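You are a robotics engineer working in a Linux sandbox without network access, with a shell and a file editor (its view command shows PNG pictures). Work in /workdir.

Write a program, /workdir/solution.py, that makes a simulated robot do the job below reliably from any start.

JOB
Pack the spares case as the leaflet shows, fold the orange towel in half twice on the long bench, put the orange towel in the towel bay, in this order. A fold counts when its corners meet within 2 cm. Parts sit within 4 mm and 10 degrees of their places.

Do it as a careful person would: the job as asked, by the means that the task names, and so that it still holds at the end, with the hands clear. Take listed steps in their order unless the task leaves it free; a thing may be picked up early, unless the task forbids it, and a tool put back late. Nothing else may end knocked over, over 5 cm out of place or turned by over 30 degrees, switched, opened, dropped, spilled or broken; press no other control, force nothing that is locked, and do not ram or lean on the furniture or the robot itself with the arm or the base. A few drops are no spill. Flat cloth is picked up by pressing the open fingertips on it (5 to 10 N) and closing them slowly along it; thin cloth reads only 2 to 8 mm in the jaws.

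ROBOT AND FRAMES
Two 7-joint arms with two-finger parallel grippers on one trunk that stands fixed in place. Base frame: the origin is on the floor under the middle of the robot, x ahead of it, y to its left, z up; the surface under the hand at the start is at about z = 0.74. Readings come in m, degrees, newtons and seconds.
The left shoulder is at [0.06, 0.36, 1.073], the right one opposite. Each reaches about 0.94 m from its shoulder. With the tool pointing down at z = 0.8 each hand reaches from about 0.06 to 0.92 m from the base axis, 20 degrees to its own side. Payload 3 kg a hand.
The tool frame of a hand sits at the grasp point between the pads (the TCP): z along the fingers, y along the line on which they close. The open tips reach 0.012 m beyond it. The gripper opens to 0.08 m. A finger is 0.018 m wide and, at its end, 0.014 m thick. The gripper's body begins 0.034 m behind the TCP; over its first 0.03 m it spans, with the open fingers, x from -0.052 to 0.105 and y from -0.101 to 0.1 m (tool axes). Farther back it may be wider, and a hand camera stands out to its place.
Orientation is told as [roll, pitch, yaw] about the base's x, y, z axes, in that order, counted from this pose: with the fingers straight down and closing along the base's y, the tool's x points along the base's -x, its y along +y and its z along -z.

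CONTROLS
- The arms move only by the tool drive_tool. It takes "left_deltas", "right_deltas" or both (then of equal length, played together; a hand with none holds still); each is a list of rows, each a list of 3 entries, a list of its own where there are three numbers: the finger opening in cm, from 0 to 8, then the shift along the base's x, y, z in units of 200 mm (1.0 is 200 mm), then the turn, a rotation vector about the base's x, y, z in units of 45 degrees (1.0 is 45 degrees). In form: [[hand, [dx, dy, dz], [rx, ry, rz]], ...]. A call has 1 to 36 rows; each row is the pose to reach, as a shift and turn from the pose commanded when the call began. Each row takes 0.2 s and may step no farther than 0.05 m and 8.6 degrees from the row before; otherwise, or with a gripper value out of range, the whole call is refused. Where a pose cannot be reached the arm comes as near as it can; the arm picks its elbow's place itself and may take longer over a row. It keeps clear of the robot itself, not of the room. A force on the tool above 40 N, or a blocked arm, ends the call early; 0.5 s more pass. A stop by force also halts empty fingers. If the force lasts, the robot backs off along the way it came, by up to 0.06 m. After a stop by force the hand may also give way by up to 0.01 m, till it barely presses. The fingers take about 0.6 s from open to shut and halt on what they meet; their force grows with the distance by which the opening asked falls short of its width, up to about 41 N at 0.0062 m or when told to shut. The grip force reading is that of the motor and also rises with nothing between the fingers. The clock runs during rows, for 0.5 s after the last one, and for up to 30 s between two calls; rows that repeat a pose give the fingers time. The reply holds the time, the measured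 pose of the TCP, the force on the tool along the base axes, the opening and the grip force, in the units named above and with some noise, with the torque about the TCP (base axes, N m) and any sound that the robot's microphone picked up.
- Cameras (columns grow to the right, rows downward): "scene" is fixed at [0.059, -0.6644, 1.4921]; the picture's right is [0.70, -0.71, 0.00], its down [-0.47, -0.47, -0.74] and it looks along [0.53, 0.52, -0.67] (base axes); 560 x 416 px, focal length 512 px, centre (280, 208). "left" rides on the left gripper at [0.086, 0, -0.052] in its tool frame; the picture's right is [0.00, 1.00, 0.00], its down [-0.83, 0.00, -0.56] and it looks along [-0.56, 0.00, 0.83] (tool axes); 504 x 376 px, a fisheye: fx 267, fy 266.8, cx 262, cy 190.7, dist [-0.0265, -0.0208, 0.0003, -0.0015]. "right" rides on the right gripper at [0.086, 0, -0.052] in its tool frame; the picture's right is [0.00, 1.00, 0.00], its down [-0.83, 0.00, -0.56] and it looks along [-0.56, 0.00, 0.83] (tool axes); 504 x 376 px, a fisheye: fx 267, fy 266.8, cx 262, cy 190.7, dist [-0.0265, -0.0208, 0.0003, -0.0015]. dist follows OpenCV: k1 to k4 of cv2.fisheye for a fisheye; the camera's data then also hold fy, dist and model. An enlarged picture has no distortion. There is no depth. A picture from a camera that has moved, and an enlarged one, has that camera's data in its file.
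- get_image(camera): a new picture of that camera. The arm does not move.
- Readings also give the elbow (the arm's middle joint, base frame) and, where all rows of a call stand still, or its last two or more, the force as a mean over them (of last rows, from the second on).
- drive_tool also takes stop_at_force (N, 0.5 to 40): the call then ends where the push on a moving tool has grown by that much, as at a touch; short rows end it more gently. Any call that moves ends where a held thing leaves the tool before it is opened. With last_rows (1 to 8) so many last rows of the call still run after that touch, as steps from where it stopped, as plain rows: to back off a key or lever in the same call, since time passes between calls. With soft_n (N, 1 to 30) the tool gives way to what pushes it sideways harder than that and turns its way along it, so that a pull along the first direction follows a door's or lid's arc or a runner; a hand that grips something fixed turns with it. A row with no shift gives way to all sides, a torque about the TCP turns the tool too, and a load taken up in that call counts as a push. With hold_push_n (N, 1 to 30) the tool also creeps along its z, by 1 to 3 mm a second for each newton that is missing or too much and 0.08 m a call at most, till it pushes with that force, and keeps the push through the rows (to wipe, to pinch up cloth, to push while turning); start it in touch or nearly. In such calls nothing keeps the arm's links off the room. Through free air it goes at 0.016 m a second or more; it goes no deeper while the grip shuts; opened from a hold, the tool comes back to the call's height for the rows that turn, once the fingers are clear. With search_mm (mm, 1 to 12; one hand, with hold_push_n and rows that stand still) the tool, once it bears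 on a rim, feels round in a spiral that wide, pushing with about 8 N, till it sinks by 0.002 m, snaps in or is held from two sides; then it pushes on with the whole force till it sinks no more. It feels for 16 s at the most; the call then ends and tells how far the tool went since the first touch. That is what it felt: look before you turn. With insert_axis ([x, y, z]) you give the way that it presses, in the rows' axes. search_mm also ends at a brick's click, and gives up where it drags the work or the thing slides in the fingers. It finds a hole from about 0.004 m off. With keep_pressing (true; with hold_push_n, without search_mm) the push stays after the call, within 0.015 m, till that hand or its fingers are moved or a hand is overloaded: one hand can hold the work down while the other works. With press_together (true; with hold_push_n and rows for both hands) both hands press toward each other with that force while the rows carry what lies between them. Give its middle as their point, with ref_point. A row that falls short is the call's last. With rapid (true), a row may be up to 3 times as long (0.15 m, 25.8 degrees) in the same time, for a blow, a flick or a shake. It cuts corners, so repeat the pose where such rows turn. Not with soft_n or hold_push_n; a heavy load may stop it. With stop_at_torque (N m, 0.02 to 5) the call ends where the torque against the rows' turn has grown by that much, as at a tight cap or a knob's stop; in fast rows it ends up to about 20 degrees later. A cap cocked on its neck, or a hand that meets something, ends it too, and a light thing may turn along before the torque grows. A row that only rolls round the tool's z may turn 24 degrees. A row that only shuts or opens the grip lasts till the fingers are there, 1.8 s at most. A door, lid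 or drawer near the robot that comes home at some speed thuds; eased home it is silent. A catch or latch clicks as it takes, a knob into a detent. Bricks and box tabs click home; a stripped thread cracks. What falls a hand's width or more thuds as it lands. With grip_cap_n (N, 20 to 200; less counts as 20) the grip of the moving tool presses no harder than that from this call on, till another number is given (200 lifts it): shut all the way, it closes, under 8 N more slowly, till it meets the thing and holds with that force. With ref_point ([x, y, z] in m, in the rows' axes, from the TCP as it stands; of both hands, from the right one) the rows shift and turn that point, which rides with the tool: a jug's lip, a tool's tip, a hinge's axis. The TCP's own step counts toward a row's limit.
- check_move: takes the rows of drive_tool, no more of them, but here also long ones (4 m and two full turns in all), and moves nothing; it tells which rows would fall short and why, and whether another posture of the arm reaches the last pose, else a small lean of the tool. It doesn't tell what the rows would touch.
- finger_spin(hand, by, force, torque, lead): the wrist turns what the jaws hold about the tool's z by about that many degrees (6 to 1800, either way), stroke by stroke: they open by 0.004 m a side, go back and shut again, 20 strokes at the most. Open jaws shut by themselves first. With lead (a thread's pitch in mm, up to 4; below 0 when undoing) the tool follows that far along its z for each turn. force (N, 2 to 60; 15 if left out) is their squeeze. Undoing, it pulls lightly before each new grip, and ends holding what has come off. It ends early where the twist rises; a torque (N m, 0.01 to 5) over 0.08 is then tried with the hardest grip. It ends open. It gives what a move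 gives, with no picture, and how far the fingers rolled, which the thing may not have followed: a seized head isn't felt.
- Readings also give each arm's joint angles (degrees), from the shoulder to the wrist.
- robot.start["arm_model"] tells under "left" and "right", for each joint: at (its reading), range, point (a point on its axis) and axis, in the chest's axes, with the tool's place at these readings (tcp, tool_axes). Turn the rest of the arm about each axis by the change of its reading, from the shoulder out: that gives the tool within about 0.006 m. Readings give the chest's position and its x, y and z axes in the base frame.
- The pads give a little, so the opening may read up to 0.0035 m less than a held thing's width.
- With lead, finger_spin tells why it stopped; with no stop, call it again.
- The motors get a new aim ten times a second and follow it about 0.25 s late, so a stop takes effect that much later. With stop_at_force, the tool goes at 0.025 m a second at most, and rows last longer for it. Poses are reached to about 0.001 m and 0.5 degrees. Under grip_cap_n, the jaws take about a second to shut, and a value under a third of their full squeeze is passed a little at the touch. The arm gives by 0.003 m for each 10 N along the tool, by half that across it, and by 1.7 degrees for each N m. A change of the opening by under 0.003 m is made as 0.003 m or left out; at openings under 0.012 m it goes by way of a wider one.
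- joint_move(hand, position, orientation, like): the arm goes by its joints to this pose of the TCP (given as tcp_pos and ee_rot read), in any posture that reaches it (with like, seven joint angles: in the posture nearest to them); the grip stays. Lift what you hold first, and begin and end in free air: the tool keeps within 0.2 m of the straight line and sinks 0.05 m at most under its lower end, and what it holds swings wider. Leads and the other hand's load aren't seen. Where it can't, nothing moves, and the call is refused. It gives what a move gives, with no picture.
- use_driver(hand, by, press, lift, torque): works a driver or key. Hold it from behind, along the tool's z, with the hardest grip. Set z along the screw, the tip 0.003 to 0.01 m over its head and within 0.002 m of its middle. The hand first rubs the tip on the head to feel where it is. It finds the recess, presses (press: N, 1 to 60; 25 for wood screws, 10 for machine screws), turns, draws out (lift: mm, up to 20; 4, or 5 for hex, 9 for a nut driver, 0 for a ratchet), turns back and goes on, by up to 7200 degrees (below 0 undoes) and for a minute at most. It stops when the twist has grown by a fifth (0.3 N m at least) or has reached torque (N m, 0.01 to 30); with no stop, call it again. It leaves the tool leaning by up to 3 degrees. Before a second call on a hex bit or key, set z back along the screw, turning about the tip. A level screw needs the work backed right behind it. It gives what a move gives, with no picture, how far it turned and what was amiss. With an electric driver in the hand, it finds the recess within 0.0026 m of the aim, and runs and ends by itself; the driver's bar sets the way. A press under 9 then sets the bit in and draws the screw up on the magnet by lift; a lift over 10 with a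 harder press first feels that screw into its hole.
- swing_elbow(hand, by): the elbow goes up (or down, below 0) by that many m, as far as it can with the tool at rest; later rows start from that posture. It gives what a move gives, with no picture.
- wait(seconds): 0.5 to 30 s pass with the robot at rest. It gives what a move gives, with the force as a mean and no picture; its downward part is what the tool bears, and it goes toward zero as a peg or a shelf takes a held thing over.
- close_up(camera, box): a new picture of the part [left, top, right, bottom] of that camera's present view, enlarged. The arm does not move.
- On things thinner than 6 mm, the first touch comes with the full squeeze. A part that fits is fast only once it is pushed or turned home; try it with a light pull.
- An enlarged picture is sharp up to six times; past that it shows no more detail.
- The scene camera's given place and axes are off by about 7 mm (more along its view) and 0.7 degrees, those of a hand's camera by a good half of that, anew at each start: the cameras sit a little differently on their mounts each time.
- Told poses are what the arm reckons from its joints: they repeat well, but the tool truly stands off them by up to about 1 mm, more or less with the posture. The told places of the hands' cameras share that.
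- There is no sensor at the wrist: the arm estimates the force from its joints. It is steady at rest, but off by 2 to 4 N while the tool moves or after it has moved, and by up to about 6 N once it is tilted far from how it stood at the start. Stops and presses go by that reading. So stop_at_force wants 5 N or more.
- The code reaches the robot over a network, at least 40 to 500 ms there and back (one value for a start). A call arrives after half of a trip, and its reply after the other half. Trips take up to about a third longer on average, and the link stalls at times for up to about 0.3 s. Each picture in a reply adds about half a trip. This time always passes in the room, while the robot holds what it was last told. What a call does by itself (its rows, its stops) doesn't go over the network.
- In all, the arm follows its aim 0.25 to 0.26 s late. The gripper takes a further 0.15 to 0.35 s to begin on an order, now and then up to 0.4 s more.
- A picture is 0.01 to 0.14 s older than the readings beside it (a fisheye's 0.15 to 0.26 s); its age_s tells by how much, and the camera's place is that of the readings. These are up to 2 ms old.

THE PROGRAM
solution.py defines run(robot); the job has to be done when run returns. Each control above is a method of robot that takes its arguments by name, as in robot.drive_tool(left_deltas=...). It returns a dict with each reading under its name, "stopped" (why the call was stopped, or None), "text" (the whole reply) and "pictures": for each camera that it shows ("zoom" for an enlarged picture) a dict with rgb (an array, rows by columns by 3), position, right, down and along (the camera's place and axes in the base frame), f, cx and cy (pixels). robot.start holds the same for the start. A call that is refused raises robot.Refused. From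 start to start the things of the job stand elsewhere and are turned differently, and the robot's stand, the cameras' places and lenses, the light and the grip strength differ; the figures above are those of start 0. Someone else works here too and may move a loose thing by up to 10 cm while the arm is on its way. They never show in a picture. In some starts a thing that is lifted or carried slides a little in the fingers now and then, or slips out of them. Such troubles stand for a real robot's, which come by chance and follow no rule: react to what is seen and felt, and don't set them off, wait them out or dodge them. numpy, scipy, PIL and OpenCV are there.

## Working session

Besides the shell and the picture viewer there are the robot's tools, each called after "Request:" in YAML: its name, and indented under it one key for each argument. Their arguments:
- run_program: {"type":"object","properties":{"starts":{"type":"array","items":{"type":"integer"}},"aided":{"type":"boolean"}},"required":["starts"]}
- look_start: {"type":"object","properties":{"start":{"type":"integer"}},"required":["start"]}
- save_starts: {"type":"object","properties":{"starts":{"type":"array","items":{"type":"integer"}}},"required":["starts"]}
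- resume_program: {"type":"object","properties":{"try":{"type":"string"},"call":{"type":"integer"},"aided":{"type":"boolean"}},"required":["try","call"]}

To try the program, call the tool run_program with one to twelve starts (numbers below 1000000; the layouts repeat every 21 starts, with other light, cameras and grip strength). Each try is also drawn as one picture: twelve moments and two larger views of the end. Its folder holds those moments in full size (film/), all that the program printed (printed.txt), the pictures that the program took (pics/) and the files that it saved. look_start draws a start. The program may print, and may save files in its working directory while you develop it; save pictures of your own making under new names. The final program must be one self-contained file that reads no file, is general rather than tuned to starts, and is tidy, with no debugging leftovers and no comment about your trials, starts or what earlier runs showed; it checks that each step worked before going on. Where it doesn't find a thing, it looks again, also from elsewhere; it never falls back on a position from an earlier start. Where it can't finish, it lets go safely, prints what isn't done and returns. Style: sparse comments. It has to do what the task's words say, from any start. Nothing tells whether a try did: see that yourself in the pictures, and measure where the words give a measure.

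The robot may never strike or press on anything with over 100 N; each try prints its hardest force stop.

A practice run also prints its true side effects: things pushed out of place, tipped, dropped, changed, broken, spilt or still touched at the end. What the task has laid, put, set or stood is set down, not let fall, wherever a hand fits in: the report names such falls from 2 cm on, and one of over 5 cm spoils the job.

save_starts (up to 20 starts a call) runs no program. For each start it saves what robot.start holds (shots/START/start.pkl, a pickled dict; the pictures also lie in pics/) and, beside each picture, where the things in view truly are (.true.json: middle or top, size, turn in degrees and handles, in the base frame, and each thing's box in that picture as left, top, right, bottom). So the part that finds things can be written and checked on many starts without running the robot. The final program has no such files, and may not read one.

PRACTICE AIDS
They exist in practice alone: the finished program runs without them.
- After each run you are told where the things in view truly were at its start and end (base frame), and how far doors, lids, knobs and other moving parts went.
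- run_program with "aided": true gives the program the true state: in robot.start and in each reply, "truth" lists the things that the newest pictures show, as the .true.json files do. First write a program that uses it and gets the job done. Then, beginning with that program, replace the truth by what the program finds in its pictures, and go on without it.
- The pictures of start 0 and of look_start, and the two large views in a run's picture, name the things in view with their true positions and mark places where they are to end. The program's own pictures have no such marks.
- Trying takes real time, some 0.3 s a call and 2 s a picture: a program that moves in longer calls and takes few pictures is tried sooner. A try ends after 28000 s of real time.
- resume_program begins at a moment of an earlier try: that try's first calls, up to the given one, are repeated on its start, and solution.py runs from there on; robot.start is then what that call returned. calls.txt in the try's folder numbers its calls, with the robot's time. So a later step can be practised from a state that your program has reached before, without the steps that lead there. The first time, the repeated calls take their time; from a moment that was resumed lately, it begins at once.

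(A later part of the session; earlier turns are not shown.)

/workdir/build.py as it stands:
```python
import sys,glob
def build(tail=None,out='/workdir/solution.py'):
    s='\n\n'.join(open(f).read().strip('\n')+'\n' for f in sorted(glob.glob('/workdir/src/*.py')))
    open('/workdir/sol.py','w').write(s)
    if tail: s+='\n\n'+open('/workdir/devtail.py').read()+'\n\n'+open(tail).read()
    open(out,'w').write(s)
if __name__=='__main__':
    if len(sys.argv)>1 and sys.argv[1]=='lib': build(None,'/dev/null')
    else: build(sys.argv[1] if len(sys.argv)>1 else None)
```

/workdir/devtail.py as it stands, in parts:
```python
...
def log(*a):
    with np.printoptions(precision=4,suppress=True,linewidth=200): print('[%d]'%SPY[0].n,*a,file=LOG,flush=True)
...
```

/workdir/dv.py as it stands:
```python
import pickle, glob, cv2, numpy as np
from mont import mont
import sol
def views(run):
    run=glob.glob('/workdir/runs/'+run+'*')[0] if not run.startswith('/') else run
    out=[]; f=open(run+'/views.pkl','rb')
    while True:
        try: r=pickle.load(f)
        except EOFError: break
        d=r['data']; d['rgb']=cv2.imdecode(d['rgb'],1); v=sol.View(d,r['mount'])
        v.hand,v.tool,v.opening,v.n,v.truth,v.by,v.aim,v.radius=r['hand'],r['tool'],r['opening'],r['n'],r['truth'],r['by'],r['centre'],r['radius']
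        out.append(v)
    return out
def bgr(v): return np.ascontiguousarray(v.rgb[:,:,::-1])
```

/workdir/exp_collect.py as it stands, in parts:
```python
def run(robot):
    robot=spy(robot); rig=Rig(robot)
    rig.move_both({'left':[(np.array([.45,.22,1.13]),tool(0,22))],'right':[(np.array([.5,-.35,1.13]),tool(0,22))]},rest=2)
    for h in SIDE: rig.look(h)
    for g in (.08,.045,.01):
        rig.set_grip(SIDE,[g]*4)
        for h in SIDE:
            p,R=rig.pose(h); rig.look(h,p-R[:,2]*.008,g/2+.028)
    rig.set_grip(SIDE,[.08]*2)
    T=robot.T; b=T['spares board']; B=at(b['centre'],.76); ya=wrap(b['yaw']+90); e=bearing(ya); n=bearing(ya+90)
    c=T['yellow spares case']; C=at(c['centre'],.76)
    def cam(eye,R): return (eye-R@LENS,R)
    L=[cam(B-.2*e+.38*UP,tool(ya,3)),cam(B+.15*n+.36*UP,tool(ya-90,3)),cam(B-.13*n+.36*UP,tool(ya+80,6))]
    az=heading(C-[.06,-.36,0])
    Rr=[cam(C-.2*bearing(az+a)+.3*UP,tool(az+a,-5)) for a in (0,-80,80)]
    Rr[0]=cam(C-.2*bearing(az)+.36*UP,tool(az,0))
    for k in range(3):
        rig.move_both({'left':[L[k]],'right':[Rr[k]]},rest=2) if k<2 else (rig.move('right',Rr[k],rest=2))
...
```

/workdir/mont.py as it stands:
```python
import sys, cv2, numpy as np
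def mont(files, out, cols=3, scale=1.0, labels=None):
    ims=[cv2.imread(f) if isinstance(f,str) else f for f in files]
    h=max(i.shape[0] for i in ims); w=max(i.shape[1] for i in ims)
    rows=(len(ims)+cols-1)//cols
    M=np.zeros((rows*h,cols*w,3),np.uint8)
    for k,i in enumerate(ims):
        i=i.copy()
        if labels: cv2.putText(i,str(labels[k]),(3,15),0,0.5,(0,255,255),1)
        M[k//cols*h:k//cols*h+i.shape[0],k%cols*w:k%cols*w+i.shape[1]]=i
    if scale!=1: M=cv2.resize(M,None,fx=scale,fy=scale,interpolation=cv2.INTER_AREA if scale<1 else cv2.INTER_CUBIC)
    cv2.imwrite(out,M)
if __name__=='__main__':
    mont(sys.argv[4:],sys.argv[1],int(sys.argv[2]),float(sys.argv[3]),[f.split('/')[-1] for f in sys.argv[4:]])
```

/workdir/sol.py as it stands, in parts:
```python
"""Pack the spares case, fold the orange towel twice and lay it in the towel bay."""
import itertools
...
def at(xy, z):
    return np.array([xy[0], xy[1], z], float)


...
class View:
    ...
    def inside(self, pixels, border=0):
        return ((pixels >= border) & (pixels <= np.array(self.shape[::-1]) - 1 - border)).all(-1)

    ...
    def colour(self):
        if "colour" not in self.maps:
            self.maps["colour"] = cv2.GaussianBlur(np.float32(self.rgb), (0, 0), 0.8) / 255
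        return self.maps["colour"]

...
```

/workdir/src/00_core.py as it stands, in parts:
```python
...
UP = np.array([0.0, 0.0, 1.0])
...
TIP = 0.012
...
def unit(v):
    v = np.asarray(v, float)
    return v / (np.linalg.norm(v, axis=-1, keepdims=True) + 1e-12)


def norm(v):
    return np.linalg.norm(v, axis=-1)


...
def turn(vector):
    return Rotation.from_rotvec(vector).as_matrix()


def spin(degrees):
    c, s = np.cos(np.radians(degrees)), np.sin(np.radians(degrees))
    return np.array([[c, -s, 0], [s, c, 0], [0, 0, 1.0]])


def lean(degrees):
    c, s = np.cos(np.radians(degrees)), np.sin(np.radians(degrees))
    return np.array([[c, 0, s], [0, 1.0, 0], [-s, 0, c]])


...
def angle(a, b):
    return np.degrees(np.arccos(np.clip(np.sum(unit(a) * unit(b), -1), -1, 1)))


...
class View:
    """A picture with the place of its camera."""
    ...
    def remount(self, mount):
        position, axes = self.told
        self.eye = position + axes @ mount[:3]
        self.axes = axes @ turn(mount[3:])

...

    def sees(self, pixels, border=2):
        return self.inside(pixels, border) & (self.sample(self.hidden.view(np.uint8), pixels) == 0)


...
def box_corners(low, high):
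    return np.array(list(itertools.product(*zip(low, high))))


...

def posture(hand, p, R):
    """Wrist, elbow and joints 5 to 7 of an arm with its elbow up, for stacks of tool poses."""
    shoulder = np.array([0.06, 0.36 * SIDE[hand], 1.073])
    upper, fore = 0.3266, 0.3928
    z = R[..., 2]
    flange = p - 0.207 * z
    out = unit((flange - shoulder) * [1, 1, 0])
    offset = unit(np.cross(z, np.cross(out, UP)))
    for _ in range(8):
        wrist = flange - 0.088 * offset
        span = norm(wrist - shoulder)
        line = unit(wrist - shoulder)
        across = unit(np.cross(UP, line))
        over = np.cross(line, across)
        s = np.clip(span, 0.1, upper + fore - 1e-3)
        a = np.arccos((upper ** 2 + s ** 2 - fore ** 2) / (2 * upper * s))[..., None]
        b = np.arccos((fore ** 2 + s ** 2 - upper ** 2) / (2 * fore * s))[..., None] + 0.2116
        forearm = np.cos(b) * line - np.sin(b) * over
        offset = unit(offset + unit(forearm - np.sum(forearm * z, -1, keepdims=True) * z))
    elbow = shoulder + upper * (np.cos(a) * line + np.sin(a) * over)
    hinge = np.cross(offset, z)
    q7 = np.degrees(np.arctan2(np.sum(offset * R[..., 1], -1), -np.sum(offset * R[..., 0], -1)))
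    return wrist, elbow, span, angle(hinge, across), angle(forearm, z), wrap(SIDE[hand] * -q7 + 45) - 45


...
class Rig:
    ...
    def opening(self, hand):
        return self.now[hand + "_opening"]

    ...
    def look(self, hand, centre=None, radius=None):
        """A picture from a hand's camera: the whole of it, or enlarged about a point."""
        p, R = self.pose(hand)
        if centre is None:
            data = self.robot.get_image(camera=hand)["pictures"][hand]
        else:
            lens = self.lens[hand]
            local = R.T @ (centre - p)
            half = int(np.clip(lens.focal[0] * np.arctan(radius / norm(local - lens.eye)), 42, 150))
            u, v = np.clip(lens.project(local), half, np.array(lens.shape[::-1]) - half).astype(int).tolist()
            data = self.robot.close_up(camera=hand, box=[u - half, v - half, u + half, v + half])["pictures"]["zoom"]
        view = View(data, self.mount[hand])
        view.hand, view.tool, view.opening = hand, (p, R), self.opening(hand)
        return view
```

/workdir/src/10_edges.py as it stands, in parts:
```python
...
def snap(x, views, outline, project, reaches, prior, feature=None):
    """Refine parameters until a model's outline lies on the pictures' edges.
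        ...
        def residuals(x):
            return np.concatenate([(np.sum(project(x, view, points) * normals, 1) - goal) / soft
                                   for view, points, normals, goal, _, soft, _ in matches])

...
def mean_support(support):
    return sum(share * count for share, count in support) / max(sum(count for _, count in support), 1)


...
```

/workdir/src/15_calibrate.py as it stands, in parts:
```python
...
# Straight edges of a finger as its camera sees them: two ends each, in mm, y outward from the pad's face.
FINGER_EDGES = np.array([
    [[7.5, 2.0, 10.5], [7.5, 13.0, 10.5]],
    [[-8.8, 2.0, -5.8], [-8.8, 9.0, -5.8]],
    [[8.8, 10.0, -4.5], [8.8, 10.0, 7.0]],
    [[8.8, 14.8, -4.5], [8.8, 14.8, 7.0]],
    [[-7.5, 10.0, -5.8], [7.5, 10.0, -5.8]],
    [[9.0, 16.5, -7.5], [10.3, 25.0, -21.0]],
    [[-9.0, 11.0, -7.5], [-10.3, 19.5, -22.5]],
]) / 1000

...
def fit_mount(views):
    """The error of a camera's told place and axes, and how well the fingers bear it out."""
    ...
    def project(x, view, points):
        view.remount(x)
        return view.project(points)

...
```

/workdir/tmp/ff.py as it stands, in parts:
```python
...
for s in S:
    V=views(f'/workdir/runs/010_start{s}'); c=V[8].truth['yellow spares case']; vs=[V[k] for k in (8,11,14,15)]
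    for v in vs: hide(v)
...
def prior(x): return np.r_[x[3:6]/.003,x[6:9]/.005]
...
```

```bash
cd /workdir
python3 - <<'E'
import re
s=open('/workdir/src/15_calibrate.py').read()
new='''FINGER_EDGES = np.array([
    [[7.35, 2.0, 10.4], [7.4, 13.0, 10.45]],
    [[-8.7, 2.0, -5.7], [-8.75, 9.0, -5.8]],
    [[8.35, 9.4, -4.5], [8.3, 9.4, 7.0]],
    [[8.55, 14.45, -4.5], [8.55, 14.35, 7.0]],
    [[-7.35, 8.05, -5.8], [7.65, 8.25, -5.75]],
    [[8.9, 16.5, -7.5], [10.0, 24.55, -21.3]],
    [[-9.3, 10.55, -7.75], [-10.3, 19.45, -22.5]],
]) / 1000'''
s=re.sub(r'FINGER_EDGES = np.array\(\[.*?\]\) / 1000',new,s,flags=re.S)
open('/workdir/src/15_calibrate.py','w').write(s)
s=open('/workdir/src/00_core.py').read()
s=s.replace('''    def sees(self''','''    def cover(self, *hulls):
        """The pixels within the convex hulls of sets of points."""
        mask = np.zeros(self.shape, np.uint8)
        for points in hulls:
            if ((points - self.eye) @ self.axes[:, 2]).min() > 0.005:
                cv2.fillConvexPoly(mask, cv2.convexHull(np.int32(self.project(points).clip(-9e3, 9e3))), 1)
        return mask > 0

    def sees(self''')
s=s.replace('''        view.hand, view.tool, view.opening = hand, (p, R), self.opening(hand)
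''','''        view.hand, view.tool, view.opening = hand, (p, R), self.opening(hand)
''')
s=s.replace('''def posture(''','''def hide_hand(view):
    p, R = view.tool
    g = view.opening / 2
    pad = box_corners([-0.0095, g - 0.0007, -0.007], [0.0095, g + 0.0157, TIP])
    link = np.r_[box_corners([-0.01, g + 0.007, -0.007], [0.01, g + 0.017, -0.005]),
                 box_corners([-0.012, g + 0.017, -0.026], [0.012, g + 0.028, -0.021])]
    root = box_corners([-0.012, g + 0.011, -0.04], [0.012, g + 0.028, -0.021])
    body = [box_corners([-0.025, y, -0.06], [0.024, y + 0.03, -0.033]) for y in np.arange(-0.105, 0.1, 0.03)]
    pieces = [piece * [1, side, 1] for piece in (pad, link, root) for side in (1, -1)] + body
    view.hidden = view.cover(*[piece @ R.T + p for piece in pieces])


def posture(''')
open('/workdir/src/00_core.py','w').write(s)
E
cat > src/20_shapes.py <<'E'
# ---------------------------------------------------------------- the parts

class Shape:
    """A part turned from a profile of (height, radius, stretch along x, material up to the next row), in mm."""

    def __init__(self, name, pocket, key, profile):
        self.name = name
        self.pocket = np.array(pocket) / 1000
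        self.key = key
        self.materials = [row[3] for row in profile[:-1]]
        self.z, self.r, self.stretch = np.array([row[:3] for row in profile], float).T / 1000
        self.height = self.z.max()
        self.z -= self.height / 2
        self.radius = (self.r + self.stretch).max()
        self.round = not self.stretch.any()
        self.rings = np.array([self.ring(i, np.radians(np.arange(7.5, 360, 15))) for i in range(len(self.z))])
        self.levels = np.linspace(-self.height / 2, self.height / 2, 140)
        rising = self.z + 1e-9 * np.arange(len(self.z))
        self.widths = [np.interp(self.levels.clip(rising[0] + 1e-5, rising[-1] - 1e-5), rising, w)
                       for w in (self.r, self.stretch)]
        self.skin = np.concatenate([self.level_ring(z) for z in np.linspace(-0.5, 0.5, int(self.height / 0.006) + 2)
                                    * self.height] + [self.rings[self.r.argmax(), ::2], [[0, 0, self.height / 2]]])

    def ring(self, i, t):
        c = np.cos(t)
        return np.c_[np.sign(c) * self.stretch[i] + self.r[i] * c, self.r[i] * np.sin(t), np.full(len(t), self.z[i])]

    def width_at(self, z):
        return [np.interp(z, self.levels, w) for w in self.widths]

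    def level_ring(self, z):
        r, stretch = self.width_at(z)
        t = np.radians(np.arange(15, 360, 30))
        return np.c_[np.sign(np.cos(t)) * stretch + r * np.cos(t), r * np.sin(t), np.full(len(t), z)]

    def holds(self, points, margin=0.0):
        r, stretch = self.width_at(points[..., 2])
        off = np.hypot(np.maximum(np.abs(points[..., 0]) - stretch, 0), points[..., 1])
        return (np.abs(points[..., 2]) < self.height / 2 + margin) & (off < r + margin)

    def facing(self, i, t, eye):
        """Positive where the band above row i faces the eye."""
        dz, dr, ds = (w[i + 1] - w[i] for w in (self.z, self.r, self.stretch))
        normals = np.c_[np.cos(t) * dz, np.sin(t) * dz, -dr - np.abs(np.cos(t)) * ds]
        return np.sum(unit(normals) * unit(eye - self.ring(i, t)), 1)

    def outline(self, eye):
        """Points and tangents of the edges that show from an eye, all in the part's own frame."""
        points, tangents = [], []
        fine = np.radians(np.arange(1.0, 362, 2))
        for i, material in enumerate(self.materials):
            if material == "lug":
                break
            length = self.z[i + 1] - self.z[i]
            if length > 0.002:
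                front = self.facing(i, fine, eye) > 0
                t = fine[:-1][front[1:] != front[:-1]] + np.radians(1)
                count = int(length / 0.0015)
                for a, b in zip(self.ring(i, t), self.ring(i + 1, t)):
                    points.append(a + (b - a) * (np.arange(count)[:, None] + 0.5) / count)
                    tangents.append(np.tile(unit(b - a), (count, 1)))
        for i in range(1, len(self.materials)):
            below, above = self.materials[i - 1:i + 1]
            if below == "lug":
                break
            count = int(np.pi * self.r[i] / 0.003) * 4
            t = (np.arange(count) + 0.5) * 2 * np.pi / count
            ring, along = self.ring(i, t), np.c_[-np.sin(t), np.cos(t), 0 * t]
            if self.stretch[i]:
                side = np.tile(np.linspace(-0.9, 0.9, 10) * self.stretch[i], 2)
                t = np.r_[t, np.repeat([np.pi / 2, -np.pi / 2], 10)]
                ring = np.r_[ring, np.c_[side, self.r[i] * np.sin(t[count:]), np.full(20, self.z[i])]]
                along = np.r_[along, np.tile([1.0, 0, 0], (20, 1))]
            lower, upper = self.facing(i - 1, t, eye) > 0, self.facing(i, t, eye) > 0
            shown = (lower != upper) | (lower & (below != above) & (above != "lug"))
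            points.append(ring[shown])
            tangents.append(along[shown])
        points, tangents = np.concatenate(points), np.concatenate(tangents)
        ray = points[:, None] + unit(eye - points)[:, None] * np.arange(0.001, 0.06, 0.0015)[:, None]
        free = ~self.holds(ray, -0.0003).any(1)
        return points[free], tangents[free]

    def paint(self, canvas, rings, eye_level, values):
        """Fill the bands' values into a picture, far ones first, given the rings' pixels."""
        rings = np.int32(np.clip(rings, -2000, 2000) * 16)
        middle = (self.z[1:] + self.z[:-1]) / 2
        widening = np.diff(self.r) > 0
        order = np.where(middle < eye_level, 1, -1) * np.arange(len(middle)) * 1e-6 - np.abs(middle - eye_level)
        for i in np.argsort(order):
            flat = self.z[i] == self.z[i + 1]
            if self.materials[i] != "lug" and not (flat and widening[i] == (middle[i] < eye_level)):
                cv2.fillConvexPoly(canvas, cv2.convexHull(rings[i:i + 2].reshape(-1, 2)), values[i], shift=4)


def turned(*rows):
    return [(z, r, 0, material) for z, r, material in rows]


# The leaflet's steps 2 to 4, with each part's pocket in the case's frame (x, y, half width; mm).
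STEPS = [[
    Shape("line spool", (60, -41, 22.2), "blue", turned(
        (0, 0, "hole"), (0, 9, "blue"), (0, 20.5, "blue"), (3, 20.5, "blue"), (3, 17.5, "white"), (23, 17.5, "blue"),
        (23, 20.5, "blue"), (26, 20.5, "blue"), (26, 9, "hole"), (26, 0, None))),
    Shape("seal pot", (0, -41, 17), "orange", turned(
        (0, 0, "white"), (0, 15, "white"), (30.5, 15, "orange"), (30.5, 15.5, "orange"), (40, 15.5, "orange"),
        (40, 0, None))),
    Shape("grease pot", (-62, -41, 21), "green", turned(
        (0, 0, "white"), (0, 19, "white"), (22.5, 19, "green"), (22.5, 19.5, "green"), (32, 19.5, "green"),
        (32, 0, None))),
], [
    Shape("mouthpiece", (-58, -97, 9.5), "pink", [
        (0, 0, 6.5, "hole"), (0, 5, 6.5, "pink"), (0, 7.5, 6.5, "pink"), (20, 7.5, 6.5, "pink"),
        (28, 11.5, 13, "pink"), (30, 11.5, 13, "lug"), (30, 3, 18, "lug"), (39, 3, 18, "lug"), (39, 0, 18, None)]),
    Shape("marker beacon", (62, -97, 12.5), "red", turned(
        (0, 0, "black"), (0, 11, "black"), (38, 11, "steel"), (44, 11, "steel"), (44, 10, "red"), (54, 9.5, "red"),
        (61, 5.5, "red"), (62, 0, None))),
    Shape("defog bottle", (6, -97, 15.3), "teal", turned(
        (0, 0, "teal"), (0, 12, "teal"), (1.5, 13.5, "teal"), (48, 13.5, "teal"), (55, 7, "white"), (55, 8, "white"),
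        (69, 8, "white"), (69, 0, None))),
], [
    Shape("valve insert", (25, -145, 12.6), "brass", turned(
        (0, 0, "hole"), (0, 5, "brass"), (0, 11, "brass"), (24, 11, "brass"), (24, 8.8, "black"), (24, 6.3, "brass"),
        (24, 4.2, "hole"), (24, 0, None))),
    Shape("valve stopper", (-25, -145, 12.6), "black", turned(
        (0, 0, "black"), (0, 10.5, "black"), (15, 10.5, "black"), (15, 14.3, "black"), (30, 14.3, "black"),
        (30, 0, None))),
    Shape("inflator nipple", (68, -145, 9.2), "steel", turned(
        (0, 0, "steel"), (0, 5, "steel"), (9, 5, "steel"), (9, 7.7, "steel"), (28, 7.7, "steel"), (28, 4.4, "steel"),
        (43, 4.4, "steel"), (43, 0, None))),
    Shape("torch battery", (-68, -145, 10.5), "purple", turned(
        (0, 0, "hole"), (0, 6, "purple"), (0, 9, "purple"), (64.5, 9, "purple"), (64.5, 5.5, "hole"),
        (64.5, 0, None))),
]]
SHAPES = [shape for step in STEPS for shape in step]


class Part:
    """A shape at a pose: its middle and its axes."""

    def __init__(self, shape, centre, axes):
        self.shape, self.centre, self.axes = shape, np.array(centre, float), axes
        self.axis = axes[:, 2]
        self.support = 0.0

    def world(self, points):
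        return points @ self.axes.T + self.centre

    def local(self, points):
        return (points - self.centre) @ self.axes

    def skin(self):
        return self.world(self.shape.skin)

    def bottom(self):
        return self.world(self.shape.rings)[..., 2].min()

    def tilt(self):
        return angle(self.axis, UP)

    def moved(self, x):
        return Part(self.shape, self.centre + x[:3], turn(x[3:6]) @ self.axes)

    def carried(self, source, target):
        """The part after the frame that holds it has gone from one pose to another."""
        change = target[1] @ source[1].T
        return Part(self.shape, target[0] + change @ (self.centre - source[0]), change @ self.axes)


def snap_part(part, views, reaches, prior=None):
    """Fit a part to the edges in views; prior(part) gives further residuals."""
    def outline(x, view):
        return *part.shape.outline(part.moved(x).local(view.eye)), norm(view.eye - part.centre)

    def held_back(x):
        return np.r_[x[:3] / 0.02, x[3:] / 0.5, prior(part.moved(x)) if prior else []]

    x, support = snap(np.zeros(6), views, outline, lambda x, view, points: view.project(part.moved(x).world(points)),
                      reaches, held_back)
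    found = part.moved(x)
    found.support = mean_support(support)
    return found
E
cat >> dv.py <<'E'
def shape_of(name): return [s for s in sol.SHAPES if name.endswith(s.name)][0]
def overlay(part,v,size=200,half=None,draw=True):
    d=sol.norm(v.eye-part.centre); half=half or max(part.shape.height/2,part.shape.radius)*1.25+.004; h=v.focal[0]*half/d
    u=v.project(part.centre); k=size/2/h
    im=cv2.warpAffine(bgr(v),np.array([[k,0,size/2-k*u[0]],[0,k,size/2-k*u[1]]]),(size,size),flags=cv2.INTER_CUBIC)
    if draw:
      P,_=part.shape.outline(part.local(v.eye))
      for q in (v.project(part.world(P))-u)*k+size/2: cv2.circle(im,(int(q[0]*16),int(q[1]*16)),10,(0,255,0) if part.shape.key!='green' else (0,0,255),-1,cv2.LINE_AA,4)
    return im
def calibrated(s,run='010'):
    V=views(f'/workdir/runs/{run}_start{s}')
    for h,ks in (('left',(2,4,6)),('right',(3,5,7))):
        m,_=sol.fit_mount([V[k] for k in ks])
        for v in V:
            if v.hand==h: v.remount(m); sol.hide_hand(v); v.mount=m
    return V
E
python3 build.py lib
cat > tmp/v.py <<'E'
import sys; sys.path.insert(0,'/workdir')
from dv import *; from sol import *
ims=[]; L=[]
for f,pick in (('005_start1',('insert','seal pot')),('005_start12',('nipple','beacon','battery','spool','mouthpiece','insert')),('005_start0',('mouthpiece',)),('007_start1',('bottle','stopper','mouthpiece','spool','grease pot'))):
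  for n,t,z in pickle.load(open(f'runs/{f}/parts.pkl','rb')):
    if not any(n.endswith(p) for p in pick): continue
    v=View(z); sh=shape_of(n); best=None
    for yaw in range(0,360,20):
      for dx,dy in ((0,0),(3,3),(-3,3),(3,-3),(-3,-3)):
        Q=spin(yaw)@lean(t['tilt'])@spin(90); p=Part(sh,np.array(t['centre'])+[dx/1e3,dy/1e3,0],Q)
        q=snap_part(p,[v],[.004,.002,.001],lambda q: np.r_[(q.centre[2]-t['centre'][2])/.0005,(q.axis[2]-p.axis[2])/.005,(q.axes[2,0])/.02, q.axis[:2]/.01*(t['tilt']==0)])
        if best is None or q.support>best.support: best=q
      if t['tilt']==0 and sh.round: break
    ims.append(overlay(best,v,280)); L.append('%.2f'%best.support)
mont(ims,'tmp/a.png',6,1,L)
E
time python3 tmp/v.py
```

```text
real	0m21.956s
user	0m20.376s
sys	0m0.309s
```

View /workdir/tmp/a.png

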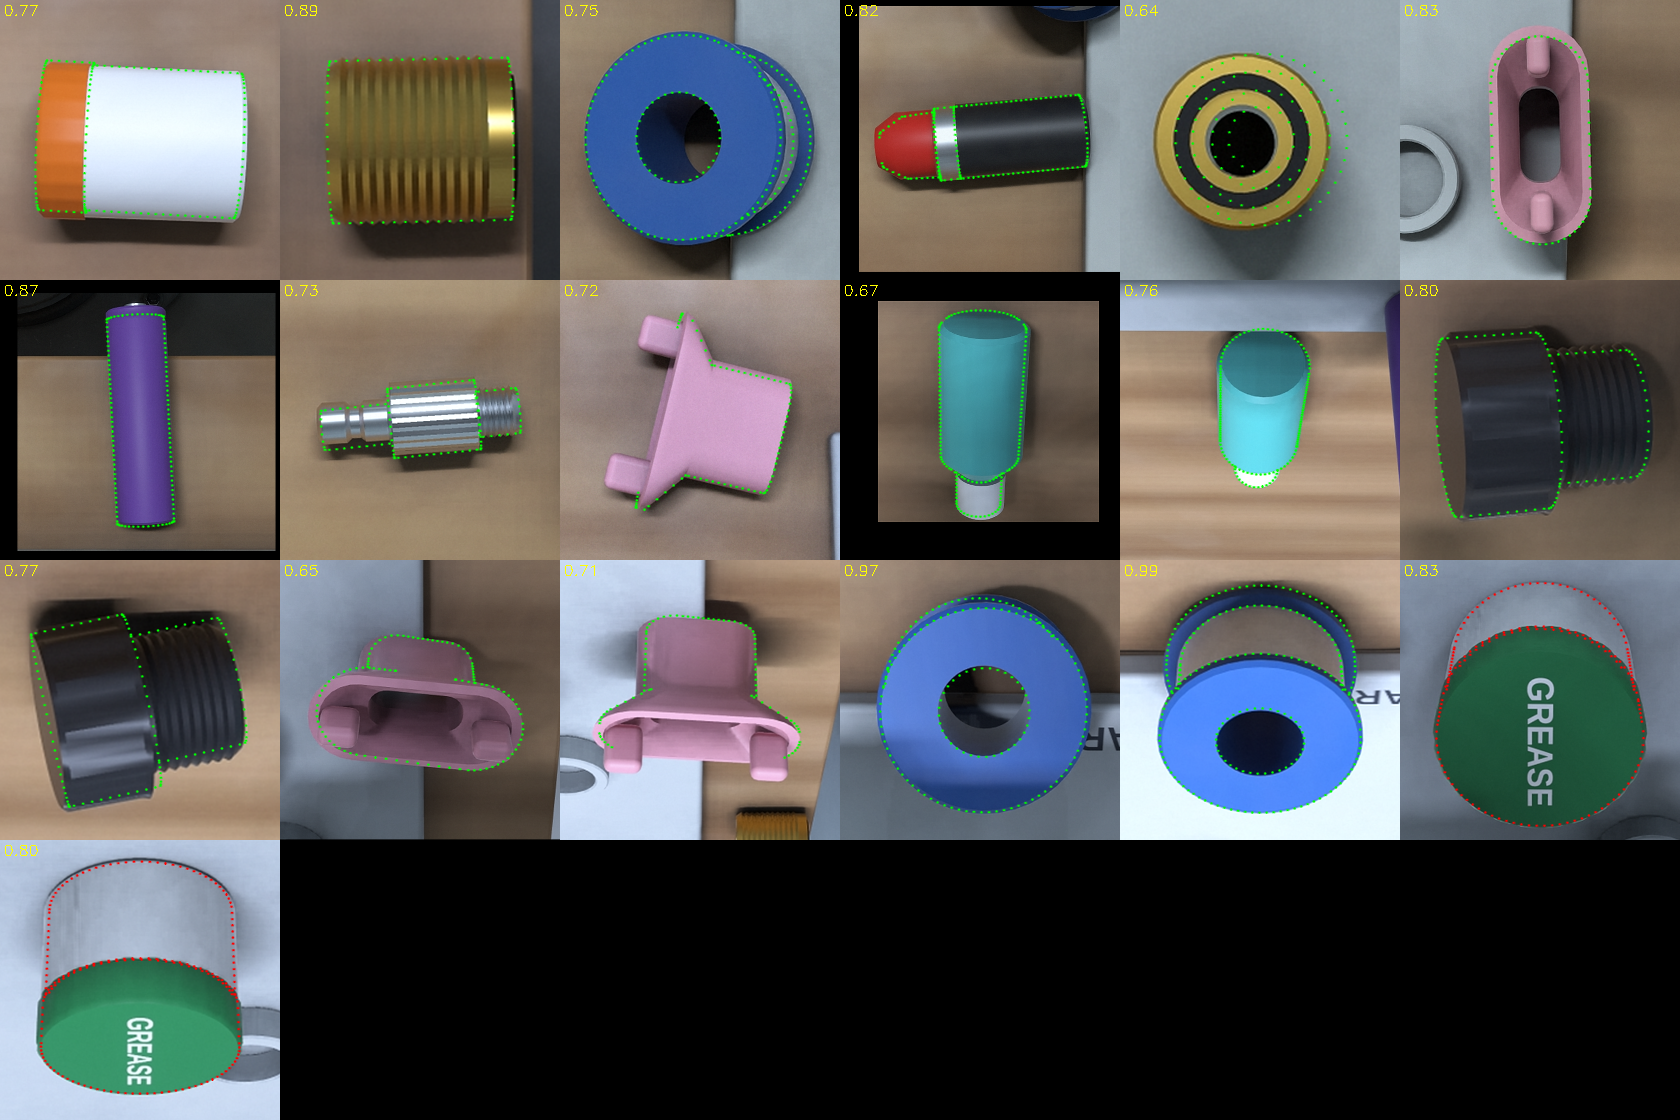

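```bash
cd /workdir; cat > tmp/label.py <<'E'
import sys; sys.path.insert(0,'/workdir')
from dv import *; from sol import *
import sol
np.set_printoptions(precision=1,suppress=True,linewidth=200)
out={}; ims=[]; L=[]
for s in (4,1,12,10,6,15):
    V=calibrated(s); vs=[V[k] for k in (9,10,12,13,16,17)]; T=V[-1].truth; P=[]
    for n,t in T.items():
        if 'tilt' not in t or 'spares' in n: continue
        sh=shape_of(n); best=None; c=np.array(t['centre']); use=[v for v in vs if v.inside(v.project(c),20)]
        for yaw in range(0,360,20):
            Q=spin(yaw)@lean(t['tilt'])@spin(90); p=Part(sh,c,Q)
            q=snap_part(p,use,[.004,.003,.002,.0015],lambda q: np.r_[(q.centre-c)/[.002,.002,.0005],(q.axis[2]-p.axis[2])/.005,(q.axes[2,0])/.02, q.axis[:2]/.01*(t['tilt']in(0,180))])
            if best is None or q.support>best.support: best=q
            if t['tilt'] in (0,180) and sh.round: break
        P.append(best)
        if t['tilt']>5: ims+= [overlay(best,v,110) for v in (use[0],use[-1])]; L+=['%d %.2f'%(s,best.support),'']
    print(s,[ (np.round((p.centre-T[[n for n in T if n.endswith(p.shape.name)][0]]['centre'])[:2]*1000,1).tolist(),round(float(p.support),2)) for p in P])
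    out[s]=[(p.shape.name,p.centre,p.axes) for p in P]
pickle.dump(out,open('tmp/labels.pkl','wb'))
mont(ims,'tmp/a.png',14,1,L)
E
time python3 tmp/label.py
```

```text
4 [([-0.2, 1.6], 0.34), ([-2.0, 1.1], 0.41), ([-0.1, -0.3], 0.4), ([0.5, 2.8], 0.44), ([2.3, -0.6], 0.49), ([-1.1, 1.4], 0.46), ([-0.8, -0.0], 0.38), ([0.7, 1.9], 0.35), ([-1.0, -2.3], 0.32), ([-0.9, 1.2], 0.37)]
1 [([0.7, -0.0], 0.83), ([1.1, -0.9], 0.89), ([0.5, -0.3], 0.8), ([0.1, -0.3], 0.87), ([0.7, 0.4], 0.7), ([0.9, -0.1], 0.81), ([1.4, -0.2], 0.68), ([0.7, 0.7], 0.65), ([0.9, -0.1], 0.91), ([0.7, -0.1], 0.68)]
12 [([0.3, -1.2], 0.76), ([-1.2, -0.7], 0.65), ([-1.2, 0.3], 0.73), ([-0.8, 0.5], 0.69), ([-0.1, -0.7], 0.62), ([-1.1, -0.5], 0.79), ([-0.8, -1.1], 0.68), ([0.1, -0.8], 0.58), ([-0.2, -0.3], 0.67), ([-0.7, 0.5], 0.54)]
10 [([0.3, -0.1], 0.69), ([0.5, 0.3], 0.71), ([0.6, 1.0], 0.74), ([-0.9, -0.5], 0.72), ([-0.3, -0.6], 0.66), ([-0.3, -0.2], 0.78), ([0.4, -0.0], 0.58), ([0.4, -0.8], 0.67), ([0.0, -0.1], 0.65), ([-0.0, -0.2], 0.57)]
6 [([0.4, -0.5], 0.72), ([0.5, 0.1], 0.81), ([-0.0, -1.2], 0.82), ([-0.9, -0.7], 0.88), ([-0.7, 0.1], 0.61), ([0.9, -0.7], 0.82), ([0.6, -0.4], 0.51), ([1.2, -1.1], 0.69), ([0.5, 0.0], 0.79), ([1.4, 0.3], 0.62)]
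15 [([-0.3, 0.3], 0.82), ([-0.6, 1.0], 0.73), ([-1.1, 0.3], 0.82), ([-1.3, -0.3], 0.84), ([-0.6, 0.1], 0.58), ([-0.4, -0.2], 0.88), ([-0.1, 0.6], 0.63), ([-1.5, -0.0], 0.52), ([-1.2, -0.2], 0.77), ([-0.1, -0.4], 0.57)]
real	0m24.782s
user	0m24.461s
sys	0m0.499s
```

View /workdir/tmp/a.png

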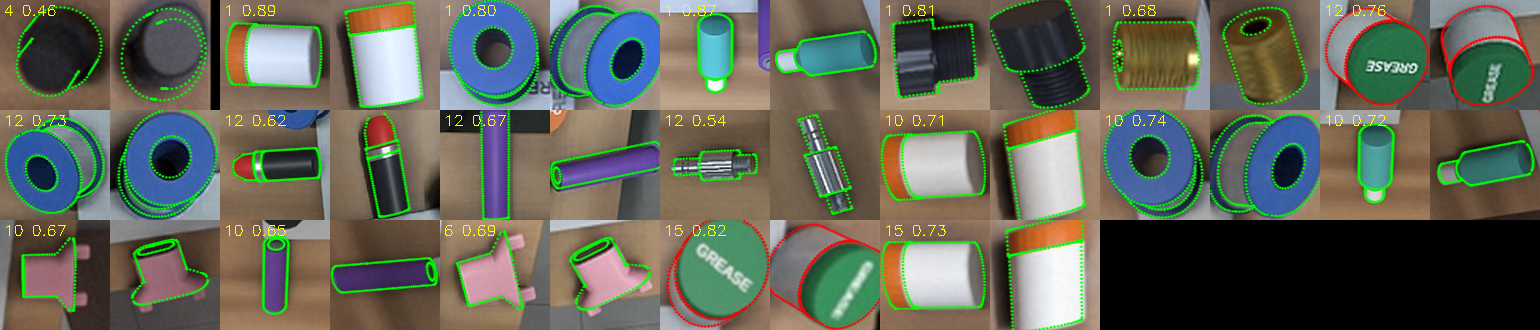

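```bash
cd /workdir
cat > tmp/col.py <<'E'
import sys; sys.path.insert(0,'/workdir')
from dv import *; from sol import *
np.set_printoptions(precision=2,suppress=True,linewidth=200)
lab=pickle.load(open('tmp/labels.pkl','rb'))
MAT=['blue','orange','green','pink','red','teal','brass','black','steel','purple','white','hole','wood','board','towel','yellow','foam']
S={m:[] for m in MAT}
def tone(v):
    c=np.log(v.colour()+.02); return np.dstack([c[...,0]-c[...,1],c[...,2]-c[...,1],c.mean(-1)])
for s in (4,1,12,10,6,15):
    V=calibrated(s); T=V[-1].truth; P=[Part(shape_of(n),c,Q) for n,c,Q in lab[s]]; W={'left':[],'right':[]}
    def rect(t,hx,hy,z,off=(0,0)): return box_corners([off[0]-hx,off[1]-hy,z],[off[0]+hx,off[1]+hy,z])@spin(t['yaw']).T+at(t.get('centre',t.get('top')),0)
    for k,v in enumerate(V):
        if k<8 or v.dist is not None: continue
        f=tone(v); L=np.zeros(v.shape,np.uint8); b=T['long bench']
        gx,gy=np.meshgrid(np.arange(504.),np.arange(504.)); ray=np.dstack([(gx-v.centre[0])/v.focal[0],(gy-v.centre[1])/v.focal[0],np.ones_like(gx)])@v.axes.T
        G=v.eye+ray*((.74-v.eye[2])/ray[...,2])[...,None]; g=(G-at(b['top'],.74))@spin(b['yaw'])
        L[(np.abs(g[...,0])<.93)&(g[...,1]>-.38)&(g[...,1]<.08)]=13
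        L[v.cover(rect(T['spares board'],.09,.165,.748))]=0; L[v.cover(rect(T['spares board'],.075,.14,.748))]=14
        c=T['yellow spares case']; L[v.cover(np.r_[rect(c,.11,.19,.74),rect(c,.11,.19,.77)])]=0; L[v.cover(rect(c,.085,.08,.76,(0,.09)))]=16; L[v.cover(rect(c,.08,.006,.757,(0,-.072)))]=17
        t=T['orange towel']; L[v.cover(box_corners(np.array(t['centre'])-[.15,.15,.02],np.array(t['centre'])+[.15,.15,.03]))&(L==13)]=0
        L[v.cover(box_corners(np.array(t['centre'])-[.035,.035,0],np.array(t['centre'])+[.035,.035,.01]))]=15
        for p in sorted(P,key=lambda p:-norm(p.centre-v.eye)):
            p.shape.paint(L,v.project(p.world(p.shape.rings)),p.local(v.eye)[2],[MAT.index(m)+1 if m!='lug' else 0 for m in p.shape.materials])
        L[v.hidden]=0
        w=np.median(f[L==13],0); W[v.hand].append(w)
        for i,m in enumerate(MAT):
            if s==4 and i<12: continue
            M=cv2.erode(np.uint8(L==i+1),np.ones((3,3)))>0
            if M.sum()>20: x=f[M]-w; S[m].append(x[np.random.choice(len(x),min(len(x),400))])
    for h in W: print(s,h,np.mean(W[h],0),np.std(W[h],0))
for m in MAT:
    x=np.concatenate(S[m]); md=np.array([np.median(a,0) for a in S[m]])
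    print(m.ljust(7),np.percentile(x,5,0),np.median(x,0),np.percentile(x,95,0),'view-sd',md.std(0))
pickle.dump(S,open('tmp/cols.pkl','wb'))
im=np.zeros((600,1500,3),np.uint8)+255
col=dict(blue=(255,0,0),orange=(0,128,255),green=(0,160,0),pink=(200,130,255),red=(0,0,255),teal=(170,170,0),brass=(0,150,170),black=(0,0,0),steel=(255,200,120),purple=(160,0,120),white=(200,200,200),wood=(60,100,140),board=(120,120,120),towel=(0,60,200),yellow=(0,240,240),foam=(80,255,80))
for m,c in col.items():
    x=np.concatenate(S[m]); x=x[np.random.choice(len(x),1200)]
    for a in x:
        cv2.circle(im,(int(400+a[0]*220),int(300-a[1]*190)),1,c,-1); cv2.circle(im,(int(1150+a[1]*220),int(200-a[2]*170)),1,c,-1)
cv2.imwrite('tmp/a.png',im)
E
python3 tmp/col.py
```

```text
4 left [ 0.23 -0.21 -0.76] [0.02 0.02 0.13]
4 right [ 0.16 -0.17 -0.65] [0.01 0.02 0.13]
1 left [ 0.15 -0.14 -0.6 ] [0.01 0.03 0.14]
1 right [ 0.19 -0.19 -0.69] [0.01 0.02 0.06]
12 left [ 0.16 -0.22 -0.78] [0.02 0.03 0.17]
12 right [ 0.15 -0.22 -0.87] [0.01 0.02 0.08]
10 left [ 0.23 -0.26 -0.82] [0.02 0.03 0.17]
10 right [ 0.25 -0.27 -0.81] [0.01 0.01 0.08]
6 left [ 0.18 -0.24 -0.59] [0.01 0.03 0.15]
6 right [ 0.19 -0.25 -0.81] [0.01 0.02 0.12]
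15 left [ 0.21 -0.22 -0.73] [0.02 0.03 0.15]
15 right [ 0.19 -0.21 -0.75] [0.01 0.02 0.09]
blue    [-0.75  0.6  -0.8 ] [-0.66  0.75 -0.3 ] [-0.41  0.83 -0.08] view-sd [0.06 0.05 0.25]
orange  [ 0.12 -0.78 -0.8 ] [ 0.39 -0.44 -0.21] [ 0.5  -0.02  0.19] view-sd [0.03 0.11 0.16]
green   [-1.12 -0.25 -0.93] [-0.96 -0.16 -0.47] [-0.38  0.12  0.13] view-sd [0.09 0.05 0.22]
pink    [ 0.04  0.26 -1.01] [ 0.13  0.34 -0.06] [0.25 0.38 0.42] view-sd [0.02 0.03 0.31]
red     [ 0.42  0.05 -1.03] [ 1.04  0.16 -0.59] [ 1.15  0.26 -0.15] view-sd [0.14 0.04 0.18]
teal    [-0.96  0.17 -0.64] [-0.85  0.24 -0.19] [-0.55  0.27  0.18] view-sd [0.09 0.03 0.2 ]
brass   [-0.11 -0.64 -0.78] [-0.01 -0.46 -0.5 ] [ 0.15 -0.05 -0.18] view-sd [0.04 0.08 0.13]
black   [-0.27  0.04 -1.57] [-0.21  0.27 -0.97] [ 0.    0.34 -0.23] view-sd [0.07 0.06 0.29]
steel   [-0.28  0.09 -0.56] [-0.22  0.27 -0.02] [-0.04  0.33  0.54] view-sd [0.11 0.12 0.16]
purple  [-0.07  0.53 -0.91] [ 0.12  0.91 -0.41] [ 0.19  1.03 -0.06] view-sd [0.04 0.09 0.22]
white   [-0.26  0.15 -0.4 ] [-0.22  0.24  0.29] [-0.13  0.29  0.77] view-sd [0.03 0.04 0.32]
hole    [-0.9  -0.64 -2.02] [-0.26  0.48 -1.16] [0.14 0.93 0.32] view-sd [0.33 0.49 0.66]
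wood    [-0.03 -0.04 -0.28] [ 0. -0.  0.] [0.04 0.06 0.2 ] view-sd [0.   0.   0.01]
board   [-0.27  0.21 -0.07] [-0.24  0.26  0.33] [-0.21  0.29  0.56] view-sd [0.02 0.03 0.12]
towel   [ 0.17 -0.46 -1.13] [ 0.32 -0.23 -0.29] [0.53 0.03 0.11] view-sd [0.04 0.07 0.15]
yellow  [-0.   -1.49 -0.81] [ 0.03 -1.16 -0.22] [ 0.07 -0.78  0.13] view-sd [0.01 0.14 0.2 ]
foam    [-0.3  0.3 -1. ] [-0.26  0.34 -0.63] [-0.23  0.37 -0.26] view-sd [0.02 0.01 0.19]
```

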